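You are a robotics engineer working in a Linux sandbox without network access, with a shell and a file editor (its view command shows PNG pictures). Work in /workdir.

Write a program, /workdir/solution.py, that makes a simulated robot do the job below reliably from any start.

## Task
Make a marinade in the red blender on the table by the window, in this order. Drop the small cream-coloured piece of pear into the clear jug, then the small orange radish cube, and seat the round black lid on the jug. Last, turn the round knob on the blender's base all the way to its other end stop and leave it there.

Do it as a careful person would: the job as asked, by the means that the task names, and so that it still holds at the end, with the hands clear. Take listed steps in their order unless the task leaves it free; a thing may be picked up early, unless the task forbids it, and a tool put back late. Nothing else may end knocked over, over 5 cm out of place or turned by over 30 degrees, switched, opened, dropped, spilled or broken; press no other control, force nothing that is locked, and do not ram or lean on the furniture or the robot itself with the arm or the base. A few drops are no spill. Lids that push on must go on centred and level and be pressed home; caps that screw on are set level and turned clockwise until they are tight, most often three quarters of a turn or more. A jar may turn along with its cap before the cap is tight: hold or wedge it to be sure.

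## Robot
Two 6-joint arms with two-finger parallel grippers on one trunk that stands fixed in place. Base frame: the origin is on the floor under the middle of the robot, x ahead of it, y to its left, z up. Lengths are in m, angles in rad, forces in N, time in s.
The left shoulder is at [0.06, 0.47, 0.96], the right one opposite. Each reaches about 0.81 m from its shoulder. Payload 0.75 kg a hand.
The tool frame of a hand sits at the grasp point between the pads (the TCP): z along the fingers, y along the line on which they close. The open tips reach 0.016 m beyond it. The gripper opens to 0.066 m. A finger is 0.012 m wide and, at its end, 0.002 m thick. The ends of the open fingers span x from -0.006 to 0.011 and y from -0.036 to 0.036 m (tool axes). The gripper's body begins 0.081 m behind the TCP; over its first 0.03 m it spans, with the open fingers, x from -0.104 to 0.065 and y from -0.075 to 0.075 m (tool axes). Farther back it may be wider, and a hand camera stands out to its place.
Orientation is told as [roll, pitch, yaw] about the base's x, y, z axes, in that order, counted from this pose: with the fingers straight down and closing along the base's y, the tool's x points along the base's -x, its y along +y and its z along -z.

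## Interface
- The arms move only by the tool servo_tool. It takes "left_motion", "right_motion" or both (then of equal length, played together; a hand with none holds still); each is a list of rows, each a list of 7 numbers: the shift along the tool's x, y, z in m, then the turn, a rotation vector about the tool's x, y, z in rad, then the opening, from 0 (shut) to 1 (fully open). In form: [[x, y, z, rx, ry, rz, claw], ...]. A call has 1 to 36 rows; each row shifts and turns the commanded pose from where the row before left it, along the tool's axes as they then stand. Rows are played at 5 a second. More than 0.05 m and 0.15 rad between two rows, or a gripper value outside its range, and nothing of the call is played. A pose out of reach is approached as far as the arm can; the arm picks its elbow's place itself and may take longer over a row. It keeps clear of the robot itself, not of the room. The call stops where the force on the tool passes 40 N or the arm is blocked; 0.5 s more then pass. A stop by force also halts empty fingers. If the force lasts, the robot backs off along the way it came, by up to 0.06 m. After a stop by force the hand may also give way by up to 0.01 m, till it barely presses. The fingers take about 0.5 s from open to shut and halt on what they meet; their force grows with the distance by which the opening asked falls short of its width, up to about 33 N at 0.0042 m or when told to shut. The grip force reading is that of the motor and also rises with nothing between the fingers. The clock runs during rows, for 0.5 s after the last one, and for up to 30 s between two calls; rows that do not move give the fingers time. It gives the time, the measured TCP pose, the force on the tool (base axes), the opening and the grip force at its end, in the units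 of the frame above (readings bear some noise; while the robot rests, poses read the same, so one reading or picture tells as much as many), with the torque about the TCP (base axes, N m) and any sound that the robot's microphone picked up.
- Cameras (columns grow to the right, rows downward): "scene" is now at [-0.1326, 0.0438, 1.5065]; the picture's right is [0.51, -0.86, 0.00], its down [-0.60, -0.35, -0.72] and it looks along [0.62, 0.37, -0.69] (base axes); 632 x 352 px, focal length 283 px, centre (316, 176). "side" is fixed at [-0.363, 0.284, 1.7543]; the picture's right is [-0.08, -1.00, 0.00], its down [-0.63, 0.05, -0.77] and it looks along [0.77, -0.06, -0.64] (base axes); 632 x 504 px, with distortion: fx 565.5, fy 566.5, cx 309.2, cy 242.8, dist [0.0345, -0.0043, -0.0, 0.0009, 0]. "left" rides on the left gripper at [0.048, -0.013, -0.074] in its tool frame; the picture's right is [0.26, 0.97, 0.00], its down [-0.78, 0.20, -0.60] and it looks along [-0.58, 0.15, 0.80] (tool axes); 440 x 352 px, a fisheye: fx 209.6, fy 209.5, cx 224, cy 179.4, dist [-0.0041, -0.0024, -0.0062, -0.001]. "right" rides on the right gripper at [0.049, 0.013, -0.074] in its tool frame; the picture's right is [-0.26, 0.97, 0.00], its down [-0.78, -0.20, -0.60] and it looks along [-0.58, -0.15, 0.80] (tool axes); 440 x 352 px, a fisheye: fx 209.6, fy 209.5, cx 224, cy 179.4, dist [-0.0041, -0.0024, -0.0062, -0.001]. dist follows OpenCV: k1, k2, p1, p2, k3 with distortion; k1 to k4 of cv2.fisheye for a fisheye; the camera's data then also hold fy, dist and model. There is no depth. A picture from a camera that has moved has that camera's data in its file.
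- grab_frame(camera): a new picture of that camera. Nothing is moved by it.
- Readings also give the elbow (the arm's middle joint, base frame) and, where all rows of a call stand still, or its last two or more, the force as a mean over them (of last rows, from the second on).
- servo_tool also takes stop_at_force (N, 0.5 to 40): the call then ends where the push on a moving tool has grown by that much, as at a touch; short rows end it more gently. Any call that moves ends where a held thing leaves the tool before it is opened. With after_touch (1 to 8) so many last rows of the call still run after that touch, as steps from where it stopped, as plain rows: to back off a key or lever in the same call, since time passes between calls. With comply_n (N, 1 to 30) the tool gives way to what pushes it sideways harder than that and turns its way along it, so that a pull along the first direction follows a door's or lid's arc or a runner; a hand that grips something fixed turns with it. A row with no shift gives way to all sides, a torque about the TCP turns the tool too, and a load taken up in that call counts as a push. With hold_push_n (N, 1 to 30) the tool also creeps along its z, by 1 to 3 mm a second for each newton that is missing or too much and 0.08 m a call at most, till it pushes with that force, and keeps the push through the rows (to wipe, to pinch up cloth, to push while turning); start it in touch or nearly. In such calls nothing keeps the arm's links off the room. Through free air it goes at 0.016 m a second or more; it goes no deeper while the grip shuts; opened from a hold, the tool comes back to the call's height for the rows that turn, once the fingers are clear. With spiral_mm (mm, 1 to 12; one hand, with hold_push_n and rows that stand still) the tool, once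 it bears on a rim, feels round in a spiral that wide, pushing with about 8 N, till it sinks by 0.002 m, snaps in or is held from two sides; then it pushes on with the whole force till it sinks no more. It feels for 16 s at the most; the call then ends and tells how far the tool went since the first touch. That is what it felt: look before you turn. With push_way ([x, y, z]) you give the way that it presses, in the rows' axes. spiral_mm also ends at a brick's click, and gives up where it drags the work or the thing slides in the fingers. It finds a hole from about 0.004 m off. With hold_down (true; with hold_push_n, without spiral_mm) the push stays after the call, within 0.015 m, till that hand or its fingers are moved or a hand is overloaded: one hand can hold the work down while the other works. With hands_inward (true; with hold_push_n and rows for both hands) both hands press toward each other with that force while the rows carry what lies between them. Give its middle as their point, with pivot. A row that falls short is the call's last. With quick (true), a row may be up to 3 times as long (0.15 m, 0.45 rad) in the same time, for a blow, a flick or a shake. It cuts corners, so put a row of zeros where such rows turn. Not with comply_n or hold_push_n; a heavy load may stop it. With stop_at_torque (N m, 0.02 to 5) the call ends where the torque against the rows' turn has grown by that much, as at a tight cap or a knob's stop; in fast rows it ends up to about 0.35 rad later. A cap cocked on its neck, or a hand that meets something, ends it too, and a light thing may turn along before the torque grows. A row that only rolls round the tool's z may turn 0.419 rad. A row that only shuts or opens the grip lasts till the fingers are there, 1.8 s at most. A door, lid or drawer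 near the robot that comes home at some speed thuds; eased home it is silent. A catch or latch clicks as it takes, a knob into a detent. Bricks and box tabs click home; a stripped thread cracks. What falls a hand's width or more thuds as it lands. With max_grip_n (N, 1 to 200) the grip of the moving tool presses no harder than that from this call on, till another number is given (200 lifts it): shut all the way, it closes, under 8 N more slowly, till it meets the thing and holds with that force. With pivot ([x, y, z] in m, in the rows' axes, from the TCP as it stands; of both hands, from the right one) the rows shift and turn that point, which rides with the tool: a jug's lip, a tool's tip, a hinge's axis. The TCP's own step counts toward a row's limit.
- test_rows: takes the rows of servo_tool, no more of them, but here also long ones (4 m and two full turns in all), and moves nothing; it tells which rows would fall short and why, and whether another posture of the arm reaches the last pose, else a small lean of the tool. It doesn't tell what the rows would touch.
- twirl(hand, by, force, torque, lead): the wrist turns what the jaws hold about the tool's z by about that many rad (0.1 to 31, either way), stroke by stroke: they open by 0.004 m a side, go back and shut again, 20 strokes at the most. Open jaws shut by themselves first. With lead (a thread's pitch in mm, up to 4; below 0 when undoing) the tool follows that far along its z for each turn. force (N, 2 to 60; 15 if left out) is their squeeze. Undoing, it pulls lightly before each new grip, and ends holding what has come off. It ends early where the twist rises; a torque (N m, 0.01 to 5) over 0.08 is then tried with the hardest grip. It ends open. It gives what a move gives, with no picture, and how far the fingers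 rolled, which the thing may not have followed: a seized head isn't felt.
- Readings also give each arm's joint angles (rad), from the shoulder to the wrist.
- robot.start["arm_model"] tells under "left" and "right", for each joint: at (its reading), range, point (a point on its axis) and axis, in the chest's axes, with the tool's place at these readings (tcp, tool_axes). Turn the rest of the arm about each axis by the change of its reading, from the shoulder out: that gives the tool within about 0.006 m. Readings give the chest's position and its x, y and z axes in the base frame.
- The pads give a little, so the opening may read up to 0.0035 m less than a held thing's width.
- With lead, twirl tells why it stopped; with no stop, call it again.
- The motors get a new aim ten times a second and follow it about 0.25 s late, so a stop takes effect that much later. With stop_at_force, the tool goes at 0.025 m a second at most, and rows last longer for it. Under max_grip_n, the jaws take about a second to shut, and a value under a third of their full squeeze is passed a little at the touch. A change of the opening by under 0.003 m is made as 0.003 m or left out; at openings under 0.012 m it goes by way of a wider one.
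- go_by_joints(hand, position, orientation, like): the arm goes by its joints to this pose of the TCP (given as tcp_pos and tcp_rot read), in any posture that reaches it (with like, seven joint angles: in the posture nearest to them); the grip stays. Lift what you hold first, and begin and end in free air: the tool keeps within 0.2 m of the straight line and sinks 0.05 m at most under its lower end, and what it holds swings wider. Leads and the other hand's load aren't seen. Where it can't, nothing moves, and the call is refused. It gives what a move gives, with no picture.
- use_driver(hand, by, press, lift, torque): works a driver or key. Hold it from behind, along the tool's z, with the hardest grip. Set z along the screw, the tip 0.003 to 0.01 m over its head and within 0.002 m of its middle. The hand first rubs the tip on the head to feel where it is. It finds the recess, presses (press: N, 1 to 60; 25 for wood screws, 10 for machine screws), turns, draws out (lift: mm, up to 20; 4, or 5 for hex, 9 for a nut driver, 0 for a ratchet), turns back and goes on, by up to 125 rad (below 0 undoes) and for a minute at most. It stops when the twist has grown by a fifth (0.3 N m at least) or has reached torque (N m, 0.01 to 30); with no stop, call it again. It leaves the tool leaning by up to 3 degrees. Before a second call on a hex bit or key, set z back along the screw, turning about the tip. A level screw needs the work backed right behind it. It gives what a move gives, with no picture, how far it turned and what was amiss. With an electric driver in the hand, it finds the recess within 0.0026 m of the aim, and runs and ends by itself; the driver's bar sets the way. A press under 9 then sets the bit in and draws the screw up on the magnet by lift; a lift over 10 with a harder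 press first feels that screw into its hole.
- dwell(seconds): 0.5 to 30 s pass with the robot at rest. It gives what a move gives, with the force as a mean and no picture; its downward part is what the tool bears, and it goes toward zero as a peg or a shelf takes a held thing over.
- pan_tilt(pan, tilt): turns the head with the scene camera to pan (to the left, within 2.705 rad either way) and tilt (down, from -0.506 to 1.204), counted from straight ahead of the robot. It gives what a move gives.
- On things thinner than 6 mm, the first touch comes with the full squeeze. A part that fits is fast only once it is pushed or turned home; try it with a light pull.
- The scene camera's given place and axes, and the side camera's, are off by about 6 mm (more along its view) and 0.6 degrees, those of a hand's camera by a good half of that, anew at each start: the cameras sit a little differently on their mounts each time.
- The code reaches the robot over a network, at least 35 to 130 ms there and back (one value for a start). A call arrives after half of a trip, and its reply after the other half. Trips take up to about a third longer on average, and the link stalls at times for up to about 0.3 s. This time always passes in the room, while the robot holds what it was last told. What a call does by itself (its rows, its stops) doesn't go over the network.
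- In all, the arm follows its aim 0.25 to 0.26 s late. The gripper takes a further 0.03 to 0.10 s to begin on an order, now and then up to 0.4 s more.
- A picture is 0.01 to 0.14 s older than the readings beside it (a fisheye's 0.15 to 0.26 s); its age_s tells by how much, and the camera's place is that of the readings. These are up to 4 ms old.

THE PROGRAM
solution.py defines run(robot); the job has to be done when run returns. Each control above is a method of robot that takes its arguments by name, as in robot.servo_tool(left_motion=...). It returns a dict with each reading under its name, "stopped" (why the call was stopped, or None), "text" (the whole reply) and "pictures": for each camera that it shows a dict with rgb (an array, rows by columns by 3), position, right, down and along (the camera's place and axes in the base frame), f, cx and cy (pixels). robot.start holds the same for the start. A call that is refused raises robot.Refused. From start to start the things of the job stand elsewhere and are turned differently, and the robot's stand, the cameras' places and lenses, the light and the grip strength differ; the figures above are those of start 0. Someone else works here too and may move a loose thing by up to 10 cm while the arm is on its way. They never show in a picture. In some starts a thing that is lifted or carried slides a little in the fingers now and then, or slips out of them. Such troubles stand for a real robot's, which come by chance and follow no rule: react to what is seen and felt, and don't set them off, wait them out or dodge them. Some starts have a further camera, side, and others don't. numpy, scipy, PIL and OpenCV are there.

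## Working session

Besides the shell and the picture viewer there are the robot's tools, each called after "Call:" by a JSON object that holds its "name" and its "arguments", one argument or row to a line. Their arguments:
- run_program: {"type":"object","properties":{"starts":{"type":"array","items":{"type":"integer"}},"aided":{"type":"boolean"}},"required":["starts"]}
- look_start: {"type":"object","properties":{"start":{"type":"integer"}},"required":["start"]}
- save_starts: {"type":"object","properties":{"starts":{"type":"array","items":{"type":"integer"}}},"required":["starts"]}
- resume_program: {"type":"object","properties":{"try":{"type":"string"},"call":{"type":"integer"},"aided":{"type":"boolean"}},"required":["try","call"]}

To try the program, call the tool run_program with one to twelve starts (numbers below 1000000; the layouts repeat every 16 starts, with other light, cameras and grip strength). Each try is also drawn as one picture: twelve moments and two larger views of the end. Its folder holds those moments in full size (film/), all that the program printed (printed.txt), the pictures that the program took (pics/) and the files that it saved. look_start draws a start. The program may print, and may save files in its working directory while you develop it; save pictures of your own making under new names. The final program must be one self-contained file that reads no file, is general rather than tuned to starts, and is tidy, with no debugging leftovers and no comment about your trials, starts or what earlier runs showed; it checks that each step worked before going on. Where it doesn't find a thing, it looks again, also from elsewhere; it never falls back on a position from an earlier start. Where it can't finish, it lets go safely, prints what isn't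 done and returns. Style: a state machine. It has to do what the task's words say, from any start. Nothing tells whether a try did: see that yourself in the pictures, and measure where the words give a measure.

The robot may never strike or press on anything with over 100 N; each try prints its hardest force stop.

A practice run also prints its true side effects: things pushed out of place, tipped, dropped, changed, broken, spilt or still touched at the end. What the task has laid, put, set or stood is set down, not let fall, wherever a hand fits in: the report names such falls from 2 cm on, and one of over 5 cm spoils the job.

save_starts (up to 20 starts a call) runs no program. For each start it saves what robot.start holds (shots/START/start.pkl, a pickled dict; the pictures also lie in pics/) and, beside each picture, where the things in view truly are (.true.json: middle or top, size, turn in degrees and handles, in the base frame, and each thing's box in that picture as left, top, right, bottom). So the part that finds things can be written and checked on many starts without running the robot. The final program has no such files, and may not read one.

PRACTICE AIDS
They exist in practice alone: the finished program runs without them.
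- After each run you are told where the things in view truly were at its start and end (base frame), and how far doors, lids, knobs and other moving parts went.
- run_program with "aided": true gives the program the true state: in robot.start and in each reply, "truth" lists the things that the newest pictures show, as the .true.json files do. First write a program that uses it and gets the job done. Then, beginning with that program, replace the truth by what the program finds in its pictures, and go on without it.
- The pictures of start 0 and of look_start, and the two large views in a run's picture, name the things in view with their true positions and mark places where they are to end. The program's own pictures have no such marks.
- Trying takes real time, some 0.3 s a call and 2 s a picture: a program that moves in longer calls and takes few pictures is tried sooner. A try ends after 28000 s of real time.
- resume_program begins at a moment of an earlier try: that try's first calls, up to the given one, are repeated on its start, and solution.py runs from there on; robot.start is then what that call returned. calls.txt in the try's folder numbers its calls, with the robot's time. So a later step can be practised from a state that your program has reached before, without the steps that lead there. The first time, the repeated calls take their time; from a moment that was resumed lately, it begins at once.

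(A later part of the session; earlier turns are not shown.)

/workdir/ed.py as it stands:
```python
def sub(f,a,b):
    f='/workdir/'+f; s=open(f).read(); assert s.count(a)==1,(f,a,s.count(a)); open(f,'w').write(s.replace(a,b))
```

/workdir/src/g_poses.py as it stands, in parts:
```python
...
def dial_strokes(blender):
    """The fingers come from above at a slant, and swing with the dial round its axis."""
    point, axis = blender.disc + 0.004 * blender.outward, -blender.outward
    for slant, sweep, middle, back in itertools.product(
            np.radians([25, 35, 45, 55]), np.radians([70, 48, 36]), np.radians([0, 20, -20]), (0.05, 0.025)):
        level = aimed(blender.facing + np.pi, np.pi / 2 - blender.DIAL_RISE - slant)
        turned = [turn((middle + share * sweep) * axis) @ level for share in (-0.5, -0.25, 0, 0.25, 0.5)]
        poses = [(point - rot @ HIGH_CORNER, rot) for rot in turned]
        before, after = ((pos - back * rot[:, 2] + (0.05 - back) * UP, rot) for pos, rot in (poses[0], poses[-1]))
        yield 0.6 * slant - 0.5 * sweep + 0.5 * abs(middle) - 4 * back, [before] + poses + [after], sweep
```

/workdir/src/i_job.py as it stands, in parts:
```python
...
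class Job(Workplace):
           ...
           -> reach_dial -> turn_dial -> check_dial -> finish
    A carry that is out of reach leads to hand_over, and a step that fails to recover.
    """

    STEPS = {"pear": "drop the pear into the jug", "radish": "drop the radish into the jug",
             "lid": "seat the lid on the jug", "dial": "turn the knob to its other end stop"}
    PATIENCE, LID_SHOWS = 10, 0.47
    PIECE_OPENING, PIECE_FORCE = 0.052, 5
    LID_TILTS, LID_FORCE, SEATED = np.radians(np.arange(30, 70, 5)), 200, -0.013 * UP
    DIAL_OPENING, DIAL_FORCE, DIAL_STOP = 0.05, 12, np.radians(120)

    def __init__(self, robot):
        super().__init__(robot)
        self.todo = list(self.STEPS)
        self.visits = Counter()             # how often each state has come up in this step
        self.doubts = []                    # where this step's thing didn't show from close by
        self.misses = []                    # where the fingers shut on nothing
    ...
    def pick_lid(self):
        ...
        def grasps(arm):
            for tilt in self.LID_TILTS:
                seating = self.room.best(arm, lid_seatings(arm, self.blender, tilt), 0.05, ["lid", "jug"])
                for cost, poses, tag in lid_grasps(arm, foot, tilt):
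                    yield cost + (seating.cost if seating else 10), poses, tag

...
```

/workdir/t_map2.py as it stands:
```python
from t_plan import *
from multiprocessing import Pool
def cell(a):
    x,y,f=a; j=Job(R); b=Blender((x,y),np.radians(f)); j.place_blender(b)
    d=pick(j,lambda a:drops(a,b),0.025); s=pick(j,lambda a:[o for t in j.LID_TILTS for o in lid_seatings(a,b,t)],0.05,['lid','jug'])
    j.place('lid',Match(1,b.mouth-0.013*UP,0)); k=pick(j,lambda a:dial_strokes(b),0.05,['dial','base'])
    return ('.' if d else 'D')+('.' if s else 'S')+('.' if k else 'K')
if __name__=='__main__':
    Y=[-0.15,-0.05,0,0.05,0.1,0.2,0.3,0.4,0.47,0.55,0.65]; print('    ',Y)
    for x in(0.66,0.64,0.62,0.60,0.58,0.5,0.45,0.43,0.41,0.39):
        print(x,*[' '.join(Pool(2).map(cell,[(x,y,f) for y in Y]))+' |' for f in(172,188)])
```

```bash
cd /workdir && python3 - <<'EOF'
from ed import sub
sub('src/i_job.py','np.arange(30, 70, 5)','np.arange(30, 75, 5)')
sub('src/i_job.py','yield cost + (seating.cost if seating else 10), poses, tag','yield cost + (seating.cost if seating else 10) + 3 * (tilt == self.LID_TILTS[-1]), poses, tag')
sub('src/g_poses.py','np.radians([25, 35, 45, 55]), np.radians([70, 48, 36]), np.radians([0, 20, -20]), (0.05, 0.025)):','np.radians([25, 35, 45, 55, 62]), np.radians([70, 48, 36]), np.radians([0, 20, -20, 45, -45]), (0.05, 0.025)):')
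EOF
export OMP_NUM_THREADS=1 OPENBLAS_NUM_THREADS=1; python3 t_map2.py | grep -v "^0.5"; python3 t_plan.py | sed 's/look.*lid:/lid:/' | tail -12; python3 build.py exp/log.py
```

```text
     [-0.15, -0.05, 0, 0.05, 0.1, 0.2, 0.3, 0.4, 0.47, 0.55, 0.65]
0.66 ... .S. DS. .S. ... ... ... ... ... ... ... | ... .S. DS. .S. ... ... ... ... ... ... ... |
0.64 ... ... .S. ... ... ... ... ... ... ... ... | ... ... .S. ... ... ... ... ... ... ... ... |
0.62 ... ... ... ... ... ... ... ... ... ... ... | ... ... ... ... ... ... ... ... ... ... ... |
0.6 ... ... ... ... ... ... ... ... ... ... ... | ... ... ... ... ... ... ... ... ... ... ... |
0.45 ... ... ... ... ... ... ... ... ... ... ... | ... ... ... ... ... ... ... ... ... ... ... |
0.43 ... ... ... ... ... ... ... ... ... ... ... | ... ... ... ... ... ... ... ... ... ... ... |
0.41 ... ... ... ... ... ... ... ... ... ... ... | ... ... ... ... ... ... ... ... ... ... ... |
0.39 ... ... ... ... ... ... ... ... ... ... ... | ... ... ... ... ... ... ... ... ... ... ... |
11 lid:l0.7/-0.46 seat:l0.3/0.75 dial:l0.3/-0.84
12 lid:l0.4/0.01 seat:l0.2/1.17 dial:l1.6/-0.67
[[-0.47 -0.28  2.81 -1.67 -0.69  1.53]
 [-0.37 -0.    2.81 -1.24 -0.67  1.09]
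 [-0.48  0.09  2.78 -1.35 -0.82  1.17]
 [-0.56  0.19  2.75 -1.44 -0.96  1.24]
 [-0.63  0.3   2.71 -1.5  -1.08  1.29]
 [-0.68  0.41  2.67 -1.55 -1.2   1.33]
 [-0.8   0.23  2.69 -1.73 -1.23  1.5 ]] 36.0
13 lid:l0.5/-0.01 seat:l0.2/1.10 dial:l0.4/-0.95
14 lid:l0.6/-0.04 seat:l0.3/0.99 dial:l0.3/-0.92
15 lid:r1.0/0.55 seat:r0.2/1.05 dial:r0.9/1.54
1925 lines
```

Call:
{"name": "run_program", "arguments": {
  "starts": [28,44,60,76,63,70,64,80,61,67,65,57]
}}

```text
start 28: the program ran to its end; ended at 284 s after 186 calls; force stops 0; side effects: none; picture: runs/027_start28/film.png
truly, at the start (base frame, m): pear piece middle [0.265, 0.507, 0.759], turned 8.0 degrees; blender jug middle [0.434, 0.48, 1.003], turned -84.0 degrees; radish cube middle [0.292, 0.398, 0.76], turned -161.0 degrees; blender lid middle [0.28, 0.807, 0.769], turned 28.0 degrees; blender speed dial middle [0.339, 0.495, 0.835], turned to 0.0 degrees (shut 0.0, open 120.0); blender middle [0.431, 0.505, 0.825], turned -84.0 degrees
truly, at the end (base frame, m): pear piece middle [0.463, 0.516, 0.935], turned -71.0 degrees; blender jug middle [0.433, 0.481, 1.003], turned -85.0 degrees; radish cube middle [0.438, 0.512, 0.942], turned -60.0 degrees; blender lid middle [0.432, 0.508, 1.112], turned -24.0 degrees; blender speed dial middle [0.339, 0.494, 0.835], turned to 120.0 degrees (shut 0.0, open 120.0)
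truly, parts that move: blender speed dial turns from 0 (shut) to 120 (open) degrees: 0 at the start, 0 to 120 on the way, 120 at the end; blender drive turns from 0 (shut) to 180 (open) degrees: 0 at the start, 0 to 0 on the way, 0 at the end
S f p c d f p c d f P C A R A R K r t t t t k F
The job is done.

start 44: the program ran to its end; ended at 407 s after 229 calls; force stops 0; side effects: none; picture: runs/027_start44/film.png
truly, at the start (base frame, m): pear piece middle [0.265, 0.507, 0.759], turned 8.0 degrees; blender jug middle [0.434, 0.48, 1.003], turned -84.0 degrees; radish cube middle [0.292, 0.398, 0.76], turned -161.0 degrees; blender lid middle [0.28, 0.807, 0.769], turned 28.0 degrees; blender speed dial middle [0.339, 0.495, 0.835], turned to 0.0 degrees (shut 0.0, open 120.0); blender middle [0.431, 0.505, 0.825], turned -84.0 degrees
truly, at the end (base frame, m): pear piece middle [-0.143, 0.116, 0.061], turned -150.0 degrees; blender jug middle [0.434, 0.48, 1.003], turned -84.0 degrees; radish cube middle [0.292, 0.398, 0.76], turned -161.0 degrees; blender lid middle [0.28, 0.807, 0.769], turned 28.0 degrees; blender speed dial middle [0.339, 0.495, 0.835], turned to 0.0 degrees (shut 0.0, open 120.0)
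truly, parts that move: blender speed dial turns from 0 (shut) to 120 (open) degrees: 0 at the start, 0 to 0 on the way, 0 at the end; blender drive turns from 0 (shut) to 180 (open) degrees: 0 at the start, 0 to 0 on the way, 0 at the end; window table call bell button slides from 0 (shut) to 2 (open) mm: -0 at the start, -0 to -0 on the way, -0 at the end
S f p c recover f give_up F
   !! stopped servo_tool stopped in row 13 (left hand): the held thing left the tool; the commanded pose is no
carry_piece: the left hand has lost what it held
The pear doesn't show.
Not done: drop the pear into the jug; drop the radish into the jug; seat the lid on the jug; turn the knob to

start 60: the program ran to its end; ended at 263 s after 160 calls; force stops 0; side effects: none; picture: runs/027_start60/film.png
truly, at the start (base frame, m): pear piece middle [0.265, 0.507, 0.759], turned 8.0 degrees; blender jug middle [0.434, 0.48, 1.003], turned -84.0 degrees; radish cube middle [0.292, 0.398, 0.76], turned -161.0 degrees; blender lid middle [0.28, 0.807, 0.769], turned 28.0 degrees; blender speed dial middle [0.339, 0.495, 0.835], turned to 0.0 degrees (shut 0.0, open 120.0); blender middle [0.431, 0.505, 0.825], turned -84.0 degrees
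truly, at the end (base frame, m): pear piece middle [0.46, 0.523, 0.935], turned -59.0 degrees; blender jug middle [0.434, 0.48, 1.003], turned -84.0 degrees; radish cube middle [0.445, 0.503, 0.941], turned -59.0 degrees; blender lid middle [0.433, 0.507, 1.112], turned -25.0 degrees; blender speed dial middle [0.339, 0.497, 0.835], turned to 120.0 degrees (shut 0.0, open 120.0)
truly, parts that move: blender speed dial turns from 0 (shut) to 120 (open) degrees: 0 at the start, 0 to 120 on the way, 120 at the end; blender drive turns from 0 (shut) to 180 (open) degrees: 0 at the start, 0 to 0 on the way, 0 at the end; window table call bell button slides from 0 (shut) to 2 (open) mm: -0 at the start, -0 to -0 on the way, -0 at the end
S f p c d f p c d f P C A R K r t t t t k F
The job is done.

start 76: the program ran to its end; ended at 262 s after 163 calls; force stops 0; side effects: none; picture: runs/027_start76/film.png
truly, at the start (base frame, m): pear piece middle [0.265, 0.507, 0.759], turned 8.0 degrees; blender jug middle [0.434, 0.48, 1.003], turned -84.0 degrees; radish cube middle [0.292, 0.398, 0.76], turned -161.0 degrees; blender lid middle [0.28, 0.807, 0.769], turned 28.0 degrees; blender speed dial middle [0.339, 0.495, 0.835], turned to 0.0 degrees (shut 0.0, open 120.0); blender middle [0.431, 0.505, 0.825], turned -84.0 degrees
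truly, at the end (base frame, m): pear piece middle [0.44, 0.54, 0.941], turned 72.0 degrees; blender jug middle [0.433, 0.481, 1.003], turned -85.0 degrees; radish cube middle [0.46, 0.52, 0.937], turned -32.0 degrees; blender lid middle [0.429, 0.507, 1.112], turned -26.0 degrees; blender speed dial middle [0.338, 0.498, 0.835], turned to 119.4 degrees (shut 0.0, open 120.0); blender middle [0.431, 0.506, 0.825], turned -85.0 degrees
truly, parts that move: blender speed dial turns from 0 (shut) to 120 (open) degrees: 0 at the start, 0 to 120 on the way, 119.4 at the end; blender drive turns from 0 (shut) to 180 (open) degrees: 0 at the start, 0 to 0 on the way, 0 at the end
S f p c d f p c d f P C A R K r t t t t k F
The job is done.

start 63: the program ran to its end; ended at 240 s after 148 calls; force stops 0; side effects: none; picture: runs/027_start63/film.png
truly, at the start (base frame, m): pear piece middle [0.476, -0.32, 0.759], turned 166.0 degrees; blender jug middle [0.435, -0.571, 1.003], turned 175.0 degrees; radish cube middle [0.387, -0.304, 0.76], turned 160.0 degrees; blender lid middle [0.715, -0.434, 0.769], turned 87.0 degrees; blender speed dial middle [0.467, -0.48, 0.835], turned to 0.0 degrees (shut 0.0, open 120.0); blender drive middle [0.46, -0.573, 0.896], turned to 0.0 degrees (shut 0.0, open 180.0); blender middle [0.46, -0.573, 0.825], turned 175.0 degrees
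truly, at the end (base frame, m): pear piece middle [0.491, -0.575, 0.939], turned 143.0 degrees; blender jug middle [0.435, -0.571, 1.003], turned 176.0 degrees; radish cube middle [0.464, -0.541, 0.937], turned -90.0 degrees; blender lid middle [0.459, -0.571, 1.112], turned 84.0 degrees; blender speed dial middle [0.467, -0.48, 0.835], turned to 120.0 degrees (shut 0.0, open 120.0); blender drive middle [0.46, -0.573, 0.896], turned to 113727.4 degrees (shut 0.0, open 180.0)
truly, parts that move: blender speed dial turns from 0 (shut) to 120 (open) degrees: 0 at the start, 0 to 120 on the way, 120 at the end; blender drive turns from 0 (shut) to 180 (open) degrees: 0 at the start, 0 to 113727 on the way, 113727 at the end
S f p c d f p c d f P C A R K r t t t t k F
The job is done.

start 70: the program ran to its end; ended at 345 s after 211 calls; force stops 0; side effects: none; picture: runs/027_start70/film.png
truly, at the start (base frame, m): pear piece middle [0.469, -0.013, 0.759], turned -15.0 degrees; blender jug middle [0.579, -0.14, 1.003], turned -137.0 degrees; radish cube middle [0.534, 0.026, 0.76], turned 9.0 degrees; blender lid middle [0.658, 0.151, 0.769], turned -65.0 degrees; blender speed dial middle [0.535, -0.055, 0.835], turned to 0.0 degrees (shut 0.0, open 120.0)
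truly, at the end (base frame, m): pear piece middle [0.604, -0.09, 0.935], turned 165.0 degrees; blender jug middle [0.579, -0.139, 1.003], turned -137.0 degrees; radish cube middle [0.622, -0.119, 0.939], turned 73.0 degrees; blender lid middle [0.595, -0.122, 1.112], turned -106.0 degrees; blender speed dial middle [0.533, -0.055, 0.835], turned to 120.0 degrees (shut 0.0, open 120.0)
truly, parts that move: blender speed dial turns from 0 (shut) to 120 (open) degrees: 0 at the start, 0 to 120 on the way, 120 at the end; blender drive turns from 0 (shut) to 180 (open) degrees: 0 at the start, 0 to 0 on the way, 0 at the end
S f p c d f p c d f P C hand_over f P C A R K r t t k F
The job is done.

start 64: the program ran to its end; ended at 234 s after 149 calls; force stops 0; side effects: none; picture: runs/027_start64/film.png
truly, at the start (base frame, m): pear piece middle [0.291, 0.122, 0.759], turned -16.0 degrees; blender jug middle [0.511, 0.121, 1.003], turned -85.0 degrees; radish cube middle [0.362, 0.113, 0.76], turned 23.0 degrees; blender lid middle [0.354, 0.336, 0.769], turned 72.0 degrees; blender speed dial middle [0.416, 0.137, 0.835], turned to 0.0 degrees (shut 0.0, open 120.0)
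truly, at the end (base frame, m): pear piece middle [0.544, 0.131, 0.94], turned 166.0 degrees; blender jug middle [0.511, 0.121, 1.003], turned -84.0 degrees; radish cube middle [0.526, 0.15, 0.94], turned -21.0 degrees; blender lid middle [0.511, 0.146, 1.112], turned 61.0 degrees; blender speed dial middle [0.416, 0.137, 0.835], turned to 120.0 degrees (shut 0.0, open 120.0)
truly, parts that move: blender speed dial turns from 0 (shut) to 120 (open) degrees: 0 at the start, 0 to 120 on the way, 120 at the end; blender drive turns from 0 (shut) to 180 (open) degrees: 0 at the start, 0 to 69315.4 on the way, 69315.4 at the end
S f p c d f p c d f P C A R K r t t k F
The job is done.

start 80: the program ran to its end; ended at 253 s after 159 calls; force stops 0; side effects: none; picture: runs/027_start80/film.png
truly, at the start (base frame, m): pear piece middle [0.291, 0.122, 0.759], turned -16.0 degrees; blender jug middle [0.511, 0.121, 1.003], turned -85.0 degrees; radish cube middle [0.362, 0.113, 0.76], turned 23.0 degrees; blender lid middle [0.354, 0.336, 0.769], turned 72.0 degrees; blender speed dial middle [0.416, 0.137, 0.835], turned to 0.0 degrees (shut 0.0, open 120.0)
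truly, at the end (base frame, m): pear piece middle [0.544, 0.142, 0.941], turned 168.0 degrees; blender jug middle [0.511, 0.121, 1.003], turned -84.0 degrees; radish cube middle [0.53, 0.172, 0.938], turned -44.0 degrees; blender lid middle [0.507, 0.147, 1.112], turned 62.0 degrees; blender speed dial middle [0.416, 0.136, 0.835], turned to 120.0 degrees (shut 0.0, open 120.0)
truly, parts that move: blender speed dial turns from 0 (shut) to 120 (open) degrees: 0 at the start, 0 to 120 on the way, 120 at the end; blender drive turns from 0 (shut) to 180 (open) degrees: 0 at the start, 0 to 0 on the way, 0 at the end
S f p c d f p c d f P C A R K r t t k F
The job is done.

start 61: the program ran to its end; ended at 271 s after 164 calls; force stops 0; side effects: none; picture: runs/027_start61/film.png
truly, at the start (base frame, m): pear piece middle [0.314, 0.184, 0.759], turned -122.0 degrees; blender jug middle [0.433, 0.107, 1.003], turned -91.0 degrees; radish cube middle [0.301, 0.003, 0.76], turned -153.0 degrees; blender lid middle [0.363, 0.407, 0.769], turned -34.0 degrees; blender speed dial middle [0.341, 0.133, 0.835], turned to 0.0 degrees (shut 0.0, open 120.0); blender drive middle [0.434, 0.132, 0.896], turned to 0.0 degrees (shut 0.0, open 180.0)
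truly, at the end (base frame, m): pear piece middle [0.464, 0.148, 0.941], turned -159.0 degrees; blender jug middle [0.433, 0.107, 1.003], turned -91.0 degrees; radish cube middle [0.46, 0.115, 0.937], turned -116.0 degrees; blender lid middle [0.432, 0.134, 1.112], turned -57.0 degrees; blender speed dial middle [0.341, 0.134, 0.835], turned to 120.0 degrees (shut 0.0, open 120.0); blender drive middle [0.433, 0.132, 0.896], turned to 103598.2 degrees (shut 0.0, open 180.0)
truly, parts that move: blender speed dial turns from 0 (shut) to 120 (open) degrees: 0 at the start, 0 to 120 on the way, 120 at the end; blender drive turns from 0 (shut) to 180 (open) degrees: 0 at the start, 0 to 103598 on the way, 103598 at the end
S f p f p c d f p c d f P C A R K r t t k F
The job is done.

start 67: the program ran to its end; ended at 253 s after 155 calls; force stops 0; side effects: none; picture: runs/027_start67/film.png
truly, at the start (base frame, m): pear piece middle [0.329, 0.139, 0.759], turned -96.0 degrees; blender jug middle [0.458, 0.071, 1.003], turned -91.0 degrees; radish cube middle [0.336, -0.052, 0.76], turned -120.0 degrees; blender lid middle [0.366, 0.342, 0.769], turned -28.0 degrees; blender speed dial middle [0.365, 0.097, 0.835], turned to 0.0 degrees (shut 0.0, open 120.0)
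truly, at the end (base frame, m): pear piece middle [0.489, 0.083, 0.935], turned -111.0 degrees; blender jug middle [0.458, 0.071, 1.003], turned -91.0 degrees; radish cube middle [0.482, 0.123, 0.937], turned -123.0 degrees; blender lid middle [0.459, 0.094, 1.112], turned -52.0 degrees; blender speed dial middle [0.365, 0.097, 0.835], turned to 120.0 degrees (shut 0.0, open 120.0)
truly, parts that move: blender speed dial turns from 0 (shut) to 120 (open) degrees: 0 at the start, 0 to 120 on the way, 120 at the end; blender drive turns from 0 (shut) to 180 (open) degrees: 0 at the start, 0 to 0 on the way, 0 at the end
S f p f p c d f p c d f P C A R K r t t k F
The job is done.

start 65: the program ran to its end; ended at 241 s after 160 calls; force stops 0; side effects: none; picture: runs/027_start65/film.png
truly, at the start (base frame, m): pear piece middle [0.365, 0.144, 0.759], turned 101.0 degrees; blender jug middle [0.573, 0.006, 1.003], turned -95.0 degrees; radish cube middle [0.34, -0.041, 0.76], turned 114.0 degrees; blender lid middle [0.543, 0.317, 0.769], turned 179.0 degrees; blender speed dial middle [0.483, 0.038, 0.835], turned to 0.0 degrees (shut 0.0, open 120.0)
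truly, at the end (base frame, m): pear piece middle [0.579, 0.062, 0.939], turned -96.0 degrees; blender jug middle [0.573, 0.006, 1.003], turned -95.0 degrees; radish cube middle [0.592, 0.033, 0.941], turned -163.0 degrees; blender lid middle [0.572, 0.031, 1.112], turned 156.0 degrees; blender speed dial middle [0.483, 0.038, 0.835], turned to 120.0 degrees (shut 0.0, open 120.0)
truly, parts that move: blender speed dial turns from 0 (shut) to 120 (open) degrees: 0 at the start, 0 to 120 on the way, 120 at the end; blender drive turns from 0 (shut) to 180 (open) degrees: 0 at the start, 0 to 0 on the way, 0 at the end
S f p c d f p c d f P C A R K r t t k F
The job is done.

start 57: the program ran to its end; ended at 252 s after 163 calls; force stops 0; side effects: none; picture: runs/027_start57/film.png
truly, at the start (base frame, m): pear piece middle [0.346, 0.143, 0.759], turned 28.0 degrees; blender jug middle [0.552, 0.146, 1.003], turned -84.0 degrees; radish cube middle [0.366, -0.045, 0.76], turned -89.0 degrees; blender lid middle [0.309, 0.358, 0.769], turned -5.0 degrees; blender speed dial middle [0.457, 0.162, 0.835], turned to 0.0 degrees (shut 0.0, open 120.0)
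truly, at the end (base frame, m): pear piece middle [0.577, 0.188, 0.938], turned -149.0 degrees; blender jug middle [0.552, 0.146, 1.003], turned -84.0 degrees; radish cube middle [0.569, 0.141, 0.937], turned 105.0 degrees; blender lid middle [0.55, 0.173, 1.112], turned -12.0 degrees; blender speed dial middle [0.457, 0.162, 0.835], turned to 120.0 degrees (shut 0.0, open 120.0)
truly, parts that move: blender speed dial turns from 0 (shut) to 120 (open) degrees: 0 at the start, 0 to 120 on the way, 120 at the end; blender drive turns from 0 (shut) to 180 (open) degrees: 0 at the start, 0 to 0 on the way, 0 at the end
S f p c d f p c d f P C A R K r t t k F
The job is done.
```

```bash
cd /workdir && ls && ls runs | tail -20 && cat runs/027_start44/printed.txt | head -60 && cat runs/027_start44/calls.txt | head -60
```

```text
an1.py
an2.py
an3.py
build.py
cam.py
cand.pkl
cloth.py
cloth0.py
dev.py
ed.py
exp
fake.py
mkdata.py
mont.py
moves.py
pics
runs
shots
show.py
show_truth.py
solution.py
src
src_draft1
src_draft2
start0
t_b.py
t_b2.py
t_b3.py
t_base.py
t_body.py
t_dbg.py
t_err.py
t_g.py
t_geo.py
t_geo2.py
t_h.py
t_i.py
t_j.py
t_k.py
t_l.py
t_lag.py
t_lay.py
t_m.py
t_map.py
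t_map2.py
t_n.py
t_o.py
t_p.py
t_p2.py
t_p3.py
t_p4.py
t_p5.py
t_plan.py
t_prof.py
t_q.py
t_r.py
t_reg.py
t_reg2.py
t_reg3.py
t_s.py
t_syn.py
t_t.py
t_u.py
t_v.py
t_w.py
t_x.py
t_y.py
026_start15
026_start2
026_start3
026_start4
026_start5
026_start7
026_start8
026_start9
027_start28
027_start44
027_start57
027_start60
027_start61
027_start63
027_start64
027_start65
027_start67
027_start70
027_start76
027_start80
S f p c recover f give_up F
   !! stopped servo_tool stopped in row 13 (left hand): the held thing left the tool; the commanded pose is no
carry_piece: the left hand has lost what it held
The pear doesn't show.
Not done: drop the pear into the jug; drop the radish into the jug; seat the lid on the jug; turn the knob to 
1 0.1 s grab_frame
2 0.9 s grab_frame
3 3.0 s go_by_joints
4 6.7 s servo_tool
5 7.4 s servo_tool
6 7.5 s grab_frame
7 11.2 s servo_tool
8 12.3 s servo_tool
9 13.1 s servo_tool
10 13.1 s grab_frame
11 21.9 s servo_tool
12 23.0 s servo_tool
13 24.2 s servo_tool
14 24.9 s servo_tool
15 25.0 s grab_frame
16 25.2 s grab_frame
17 29.4 s servo_tool
18 30.6 s servo_tool
19 31.3 s servo_tool
20 31.4 s grab_frame
21 33.5 s servo_tool
22 36.1 s servo_tool
23 36.9 s servo_tool
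24 36.9 s grab_frame
25 39.8 s servo_tool
26 40.9 s servo_tool
27 43.5 s servo_tool
28 45.8 s servo_tool
29 50.5 s servo_tool
30 51.3 s servo_tool
31 52.9 s servo_tool
32 53.6 s go_by_joints
33 58.0 s servo_tool
34 58.0 s grab_frame
35 61.8 s servo_tool
36 62.6 s servo_tool
37 62.6 s grab_frame
38 63.2 s grab_frame
39 65.5 s servo_tool
40 66.6 s servo_tool
41 67.4 s servo_tool
42 67.4 s grab_frame
43 68.0 s grab_frame
44 70.8 s servo_tool
45 71.5 s servo_tool
46 71.6 s grab_frame
47 72.1 s grab_frame
48 74.4 s servo_tool
49 75.6 s servo_tool
50 76.8 s servo_tool
51 77.6 s servo_tool
52 77.6 s grab_frame
53 78.2 s grab_frame
54 83.2 s servo_tool
55 84.3 s servo_tool
56 85.5 s servo_tool
57 86.7 s servo_tool
58 87.4 s servo_tool
59 87.5 s grab_frame
60 88.0 s grab_frame
```

```bash
cd /workdir && wc -l src/*.py && cat src/i_job.py
```

```text
  173 src/a_base.py
  214 src/b_cloth.py
  262 src/c_things.py
  143 src/d_kin.py
  197 src/e_arm.py
  125 src/f_room.py
   85 src/g_poses.py
  264 src/h_place.py
  381 src/i_job.py
 1844 total


# ---------------------------------------------------------------------------------------------
# The job
# ---------------------------------------------------------------------------------------------
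class Job(Workplace):
    """A state machine: each state is a method that returns the next state.

    survey -> find -> pick_piece -> carry_piece -> drop_piece               (pear, then radish)
           -> find -> pick_lid -> carry_lid -> align_lid -> press_lid -> check_lid
           -> reach_dial -> turn_dial -> check_dial -> finish
    A carry that is out of reach leads to hand_over, and a step that fails to recover.
    """

    STEPS = {"pear": "drop the pear into the jug", "radish": "drop the radish into the jug",
             "lid": "seat the lid on the jug", "dial": "turn the knob to its other end stop"}
    PATIENCE, LID_SHOWS = 10, 0.47
    PIECE_OPENING, PIECE_FORCE = 0.052, 5
    LID_TILTS, LID_FORCE, SEATED = np.radians(np.arange(30, 75, 5)), 200, -0.013 * UP
    DIAL_OPENING, DIAL_FORCE, DIAL_STOP = 0.05, 12, np.radians(120)

    def __init__(self, robot):
        super().__init__(robot)
        self.todo = list(self.STEPS)
        self.visits = Counter()             # how often each state has come up in this step
        self.doubts = []                    # where this step's thing didn't show from close by
        self.misses = []                    # where the fingers shut on nothing
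        self.held = self.level = None       # the held thing's foot in the tool frame; the tool's axes that keep it level
        self.jug_before = None              # a view of the jug without this step's piece
        self.delivered = False              # whether the hand has let this step's thing go where it belongs
        self.aim = None                     # where the lid's foot is to enter the jug
        self.stroke = self.angle = None     # the plan for turning the knob, and how far that is turned

    def run(self):
        state = self.survey
        while state:
            self.visits[state] += 1
            if self.visits[state] > self.PATIENCE:
                state = self.give_up
            try:
                state = state()
            except (Trouble, self.robot.Refused, ValueError, cv2.error) as trouble:
                print(f"{state.__name__}: {trouble}")
                state = None if state in (self.give_up, self.finish) else self.recover
        print("Not done: " + "; ".join(self.STEPS[step] for step in self.todo) if self.todo else "The job is done.")

    def next_step(self):
        self.todo.pop(0)
        self.visits.clear()
        self.doubts, self.misses, self.delivered = [], [], False
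        self.jug_before = self.overview()
        return self.reach_dial if self.todo == ["dial"] else self.find if self.todo else self.finish

    # -- finding things -----------------------------------------------------------------------
    def survey(self):
        pans = [0.0, 0.6, -0.6, 1.2, -1.2, 2.0, -2.0]
        while not self.take_bearings():
            if not pans:
                print("The blender doesn't show.")
                return self.give_up
            self.robot.pan_tilt(pan=pans.pop(0), tilt=0.75)
            self.robot.dwell(seconds=0.5)
        self.jug_before = self.overview()
        self.note_things([self.jug_before], self.todo)
        self.engage(self.nearest_arm())
        return self.find

    def sightings(self, view, kind, expected=None):
        """The places where a view may show a loose thing, the likeliest first."""
        view = view.placed(view.pos, view.rot)
        self.blender.hide(view)
        if kind == "lid":
            foot, agree = find_lid(view, self.cloth)
            matches = [Match(agree + 0.15, foot, 0.0)]
        else:
            if "lid" in self.found:
                view.hide(self.found["lid"].centre + rings(LID_PROFILE, 24), 1)
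            matches = [match._replace(score=match.score - 0.1 * self.missed(match.centre))
                       for match in find_piece(view, self.cloth, kind, expected)]
        return sorted((match for match in matches if match.score > Search.FAINT and self.in_reach(match.centre)), key=likeliest)

    def missed(self, place):
        return sum(apart(place, miss) < 0.006 for miss in self.misses)

    def first_doubt(self, place):
        """Takes note that the thing didn't show here from close by, and tells whether that is news."""
        self.doubts.append(place)
        return all(apart(place, earlier) > 0.006 for earlier in self.doubts[:-1])

    def note_things(self, views, kinds):
        """Takes note of the loose things that these views show clearly, so that the arms keep off them."""
        for kind in ("lid", "radish"):
            matches = [match for view in views if kind in kinds for match in self.sightings(view, kind) if match.score > 0.6]
            if matches:
                self.place(kind, min(matches, key=likeliest))

    def find(self):
        """Looks from straight above at each lead, then at the rest of the table, till the thing shows."""
        kind = self.todo[0]
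        views, self.recent = self.recent + [self.overview()], []
        search = Search(self.spots(0.1, -0.03))
        if kind in self.found:
            search.leads.append(self.found[kind]._replace(score=0.6))
        self.forget(kind)
        self.note_things(views, self.todo)
        search.leads += [match for view in views for match in self.sightings(view, kind)]
        best = Match(0.0, None, 0.0)
        for target in search.targets(self.arm.pose()[0]):
            if self.approach(lambda arm: search.looks(target)):
                view = self.look(self.arm)
                matches = self.sightings(view, kind, target)
                best = min([best] + [match for match in matches if apart(match.centre, target) < 0.025], key=likeliest)
                if best.score > max([Search.CLEAR] + [match.score - 0.15 for match in matches]):
                    self.recent = [view]
                    self.note_things([view], self.todo[1:2] if kind == "pear" else [])
                    break
                search.note(view, matches + self.sightings(self.overview(), kind))
        if best.score < Search.CLEAR and (self.delivered or kind != "lid" and self.jug_has_gained()):
            return self.next_step()
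        if best.score < Search.FAIR:
            print(f"The {kind} doesn't show.")
            return self.give_up
        self.place(kind, best)
        return self.pick_lid if kind == "lid" else self.pick_piece

    def take_hold(self, foot):
        """Takes note of how the thing that stood on this foot sits in the hand."""
        pos, self.level = self.arm.pose()
        self.held = (foot - pos) @ self.level * (1, 0, 1)
        self.delivered = False
        self.forget(self.todo[0])

    def held_poses(self, place, lifts):
        """The options to have the held thing level at these heights over a place."""
        return poses_over(self.arm, place, self.held, [np.arccos(-self.level[2, 2])], lifts)

    # -- the pear and the radish --------------------------------------------------------------
    def pick_piece(self):
        kind = self.todo[0]
        _, centre, yaw = self.found[kind]

        def grasps(arm):
            detour = 0 if self.room.best(arm, drops(arm, self.blender)) else 5
            return [(cost + detour, poses, tag) for cost, poses, tag in piece_grasps(kind, centre, yaw)]

        plan = self.approach(grasps, self.PIECE_OPENING, ["table", kind])
        if plan is None:
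            raise Trouble(f"no hand gets at the {kind}")
        self.recent = [self.look(self.arm)]
        matches = self.sightings(self.recent[0], kind, centre)
        there = matches and matches[0].score > Search.FAIR and apart(matches[0].centre, centre) < 0.008
        if not there and self.first_doubt(centre):
            return self.find
        self.slide(*plan.poses[1])
        if not 0.014 < self.arm.grip(0, self.PIECE_FORCE) < 0.038:
            self.misses.append(centre)
            self.let_go()
            return self.find
        self.recent = []
        self.take_hold(at_height(centre, TABLE_Z))
        self.slide(*plan.poses[0])
        return self.carry_piece

    def carry_piece(self):
        if not self.reach(self.arm, drops(self.arm, self.blender)):
            return self.hand_over
        return self.carry_piece if self.update_blender() else self.drop_piece

    def jug_has_gained(self):
        """Whether a new warm spot shows on the floor of the jug."""
        change = self.blender.floor_warmth(self.overview()) - self.blender.floor_warmth(self.jug_before)
        change = change[np.isfinite(change)]
        return len(change) > 50 and change.max() - np.median(change) > 7

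    def drop_piece(self):
        self.jug_before = self.overview()
        self.arm.wait()
        if not self.arm.holds():
            raise Trouble(f"the {self.todo[0]} has slipped out")
        self.arm.grip(self.PIECE_OPENING)
        self.delivered = True
        if self.jug_has_gained():
            return self.next_step()
        self.park(self.arm)
        return self.next_step() if self.jug_has_gained() else self.find

    # -- the lid ------------------------------------------------------------------------------
    def pick_lid(self):
        foot = self.found["lid"].centre

        def grasps(arm):
            for tilt in self.LID_TILTS:
                seating = self.room.best(arm, lid_seatings(arm, self.blender, tilt), 0.05, ["lid", "jug"])
                for cost, poses, tag in lid_grasps(arm, foot, tilt):
                    yield cost + (seating.cost if seating else 10) + 3 * (tilt == self.LID_TILTS[-1]), poses, tag

        plan = self.approach(grasps, FULL_OPENING, ["lid"] if foot[2] < TABLE_Z + 0.1 else ["lid", "jug"])
        if plan is None:
            raise Trouble("no hand gets at the lid")
        seen, _, agree = fit_raised_lid([self.look(self.arm), self.overview()], foot)
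        self.recent = []
        if (agree < 0.25 or apart(seen, foot) > 0.008) and self.first_doubt(foot):
            return self.recover
        pos, rot = plan.poses[1]
        self.slide(pos + 0.008 * UP, rot)
        self.press(pos - 0.002 * UP, rot)
        if norm(self.arm.pose()[0] - pos) > 0.007 or not 0.044 < self.arm.grip(0, self.LID_FORCE) < 0.054:
            raise Trouble("the fingers have missed the lid's handle")
        self.take_hold(foot)
        self.arm.load = np.array([(*(self.held + (0.058 * spoke + 0.012 * UP) @ self.level), 0.016) for spoke in circle(UP, 12)])
        self.slide(*plan.poses[0])
        return self.carry_lid

    def carry_lid(self):
        self.update_blender()
        plan = self.reach(self.arm, self.held_poses(self.blender.mouth, (0.03, 0.01, -0.015)), None, ["jug", "handle"])
        if plan is None:
            return self.hand_over
        self.level = plan.poses[0][1]
        return self.align_lid

    def views_of_mouth(self):
        """The jug's mouth as the idle hand and the scene camera see it."""
        watcher = self.other(self.arm)
        if self.parked(watcher):
            self.reach(watcher, looks_across(watcher, self.blender.mouth))
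        views = [] if self.parked(watcher) else [self.look(watcher)]
        return [view for view in views + [self.overview()] if view.registered]

    def lid_in_hand(self):
        """The foot and the axis of the held lid; takes note of it if it has shifted in the fingers."""
        view = self.glance(self.arm)
        pos, rot = self.arm.pose()
        foot, axis = pos + rot @ self.held, rot @ self.level[2]
        fits = [fit_held_lid(view, foot + shift * rot[:, 2], turn(pitch * rot[:, 1]) @ axis)
                for shift, pitch in itertools.product((0, 0.005), (0, 0.12, -0.12))]
        seen, seen_axis, agree = max(fits, key=lambda fit: fit[2] - 20 * norm(fit[0] - foot) - norm(fit[1] - axis))
        if agree > 0.4 and (norm(seen - foot) > 0.003 or norm(seen_axis - axis) > 0.05):
            foot, axis = seen, seen_axis
            self.held, self.level = (foot - pos) @ rot, turn(np.cross(axis, UP)) @ rot
        return foot, axis

    def hover(self, lift):
        self.slide(self.aim + lift * UP - self.level @ self.held, self.level)

    def align_lid(self):
        """Brings the lid level and centred just over the rim.

        The hand's own idea of the lid's place counts for less after each failed press, and the aim roams.
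        """
        self.lid_in_hand()
        self.views_of_mouth()
        if self.update_blender():
            return self.carry_lid
        failures = self.visits[self.press_lid]
        self.aim = self.blender.mouth
        self.hover(0.012)
        foot = self.lid_in_hand()[0]
        seen, _, agree = fit_raised_lid(self.views_of_mouth(), foot, 0.002 * (1 + min(failures, 2)))
        self.aim = self.aim - (seen - foot) * (1, 1, 0) * (agree > 0.3) + 0.0035 * (failures > 1) * heading(2.4 * failures)
        self.hover(0.004)
        return self.press_lid

    def press_lid(self):
        seat = self.aim + self.SEATED
        pos = seat - self.level @ self.held
        self.press(pos - 0.002 * UP, self.level)
        self.press(pos - (0.008 + 0.006 * min(self.visits[self.press_lid], 3)) * UP, self.level)
        self.arm.relax()
        if self.arm.holds() and self.lid_in_hand()[0][2] > seat[2] + 0.004:
            self.hover(0.022)
            return self.align_lid
        self.place("lid", Match(1.0, seat, 0.0))
        self.let_go()
        self.delivered = True
        return self.check_lid

    def check_lid(self):
        """Looks whether the lid sits centred, level and home; one camera alone, or a second seating, has more leeway."""
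        self.park(self.arm)
        views, seat = self.views_of_mouth(), self.blender.mouth + self.SEATED
        fits = [fit_raised_lid(views, seat + shift, 0.006) for shift in 0.011 * np.vstack([np.zeros(3), np.eye(3), -np.eye(3)])]
        foot, axis, agree = max(fits, key=lambda fit: fit[2] - 8 * norm(fit[0] - seat))
        if agree < (0.35 if self.delivered else self.LID_SHOWS):
            return self.find
        self.place("lid", Match(1.0, foot, 0.0))
        misfit = max(apart(foot, seat) / 0.007, (foot[2] - seat[2]) / 0.004, norm(axis - UP) / 0.047)
        leeway = 1.0 if len(views) > self.visits[self.check_lid] else 1.4
        return self.next_step() if misfit < leeway else self.pick_lid

    # -- the dial -----------------------------------------------------------------------------
    def read_dial(self, expected):
        angle, clarity = self.blender.dial_angle(self.look(self.arm))
        return angle if clarity > 0.35 else expected

    def reach_dial(self):
        for arm in (self.other(self.arm), self.arm):
            self.park(arm)
        for _ in range(2):
            self.update_blender()
            self.stroke = self.approach(lambda arm: dial_strokes(self.blender), self.DIAL_OPENING, ["dial", "base"])
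            if self.stroke is None:
                raise Trouble("no hand gets at the knob")
            self.angle = self.read_dial(0.0)
        self.slide(*self.stroke.poses[1])
        return self.turn_dial

    def turn_dial(self):
        """One stroke. The last one goes a little past the stop, where the light grip slips."""
        arm, quarter = self.arm, self.stroke.tag / 4
        quarters = int(np.clip(np.ceil((self.DIAL_STOP + 0.17 - self.angle) / quarter), 1, 4))
        swing = [arm.posture_for(*pose, near) for pose, near in zip(self.stroke.poses[1:6], self.stroke.path[1:6])]
        here, first = np.argmin(norm(swing - arm.posture())), 4 - quarters
        if here != first:
            self.travel(arm, lambda: through(swing[here:first + 1] or swing[first:here + 1][::-1]), arm.SLOW)
        if not 0.027 < arm.grip(0, self.DIAL_FORCE) < 0.038:
            raise Trouble("the fingers have missed the knob")
        arm.follow(through(swing[first:]), arm.SLOW, free=False)
        arm.grip(self.DIAL_OPENING)
        aim = self.angle + quarters * quarter
        self.angle = self.read_dial(min(aim, self.DIAL_STOP))
        return self.check_dial if aim > self.DIAL_STOP + 0.1 and self.angle > self.DIAL_STOP - 0.15 else self.turn_dial

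    def check_dial(self):
        self.slide(*self.stroke.poses[6])
        return self.next_step() if self.read_dial(self.angle) > self.DIAL_STOP - 0.25 else self.reach_dial

    def finish(self):
        for arm in (self.arm, self.other(self.arm)):
            self.park(arm)

    # -- when it doesn't go straight ----------------------------------------------------------
    def set_down(self, awkwardness):
        """Sets what the hand holds on a free spot of the table, the least awkward one that it can."""
        options = [(cost + awkwardness(spot), poses, spot) for spot in self.spots(0.13, 0.04)
                   for cost, poses, _ in self.held_poses(spot, (0.05, 0.008, 0))]
        plan = self.reach(self.arm, options, None, ["table"])
        if plan is None:
            raise Trouble(f"there is no room to set the {self.todo[0]} down")
        self.slide(*plan.poses[1])
        self.press(plan.poses[2][0] - 0.002 * UP, plan.poses[2][1])
        self.place(self.todo[0], Match(1.0, plan.tag, 0.0))
        self.let_go()

    def hand_over(self):
        """Sets the thing down where the arm next to the blender takes it up well."""
        shoulder = SHOULDER[self.nearest_arm().side]
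        self.set_down(lambda spot: 10 * abs(apart(spot, shoulder) - 0.48) + 20 * max(0, 0.22 - apart(spot, self.blender.foot)))
        self.engage(self.nearest_arm())
        return self.find

    def recover(self):
        """Goes on from what the fingers and the scene camera tell."""
        if self.arm is None:
            return self.survey
        kind = self.todo[0]
        self.arm.wait()
        if kind == "lid" and self.arm.holds() and len(self.arm.load):
            return self.carry_lid
        if kind in PIECE_SIZE and self.arm.holds():
            return self.carry_piece
        below = at_height(self.arm.pose()[0], TABLE_Z)
        self.let_go()
        if kind == "dial":
            return self.reach_dial
        self.found.setdefault(kind, Match(0.0, below, 0.0))
        self.park(self.arm)
        on_jug = kind == "lid" and fit_raised_lid([self.overview()], self.blender.mouth + self.SEATED)[2] > self.LID_SHOWS
        return self.check_lid if on_jug else self.find

    def give_up(self):
        if self.arm is None:
            return None
        if self.arm.holds() and self.todo[0] != "dial":
            self.set_down(lambda spot: 5 * apart(spot, self.arm.pose()[0]))
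        self.let_go()
        return self.finish


def run(robot):
    Job(robot).run()
```

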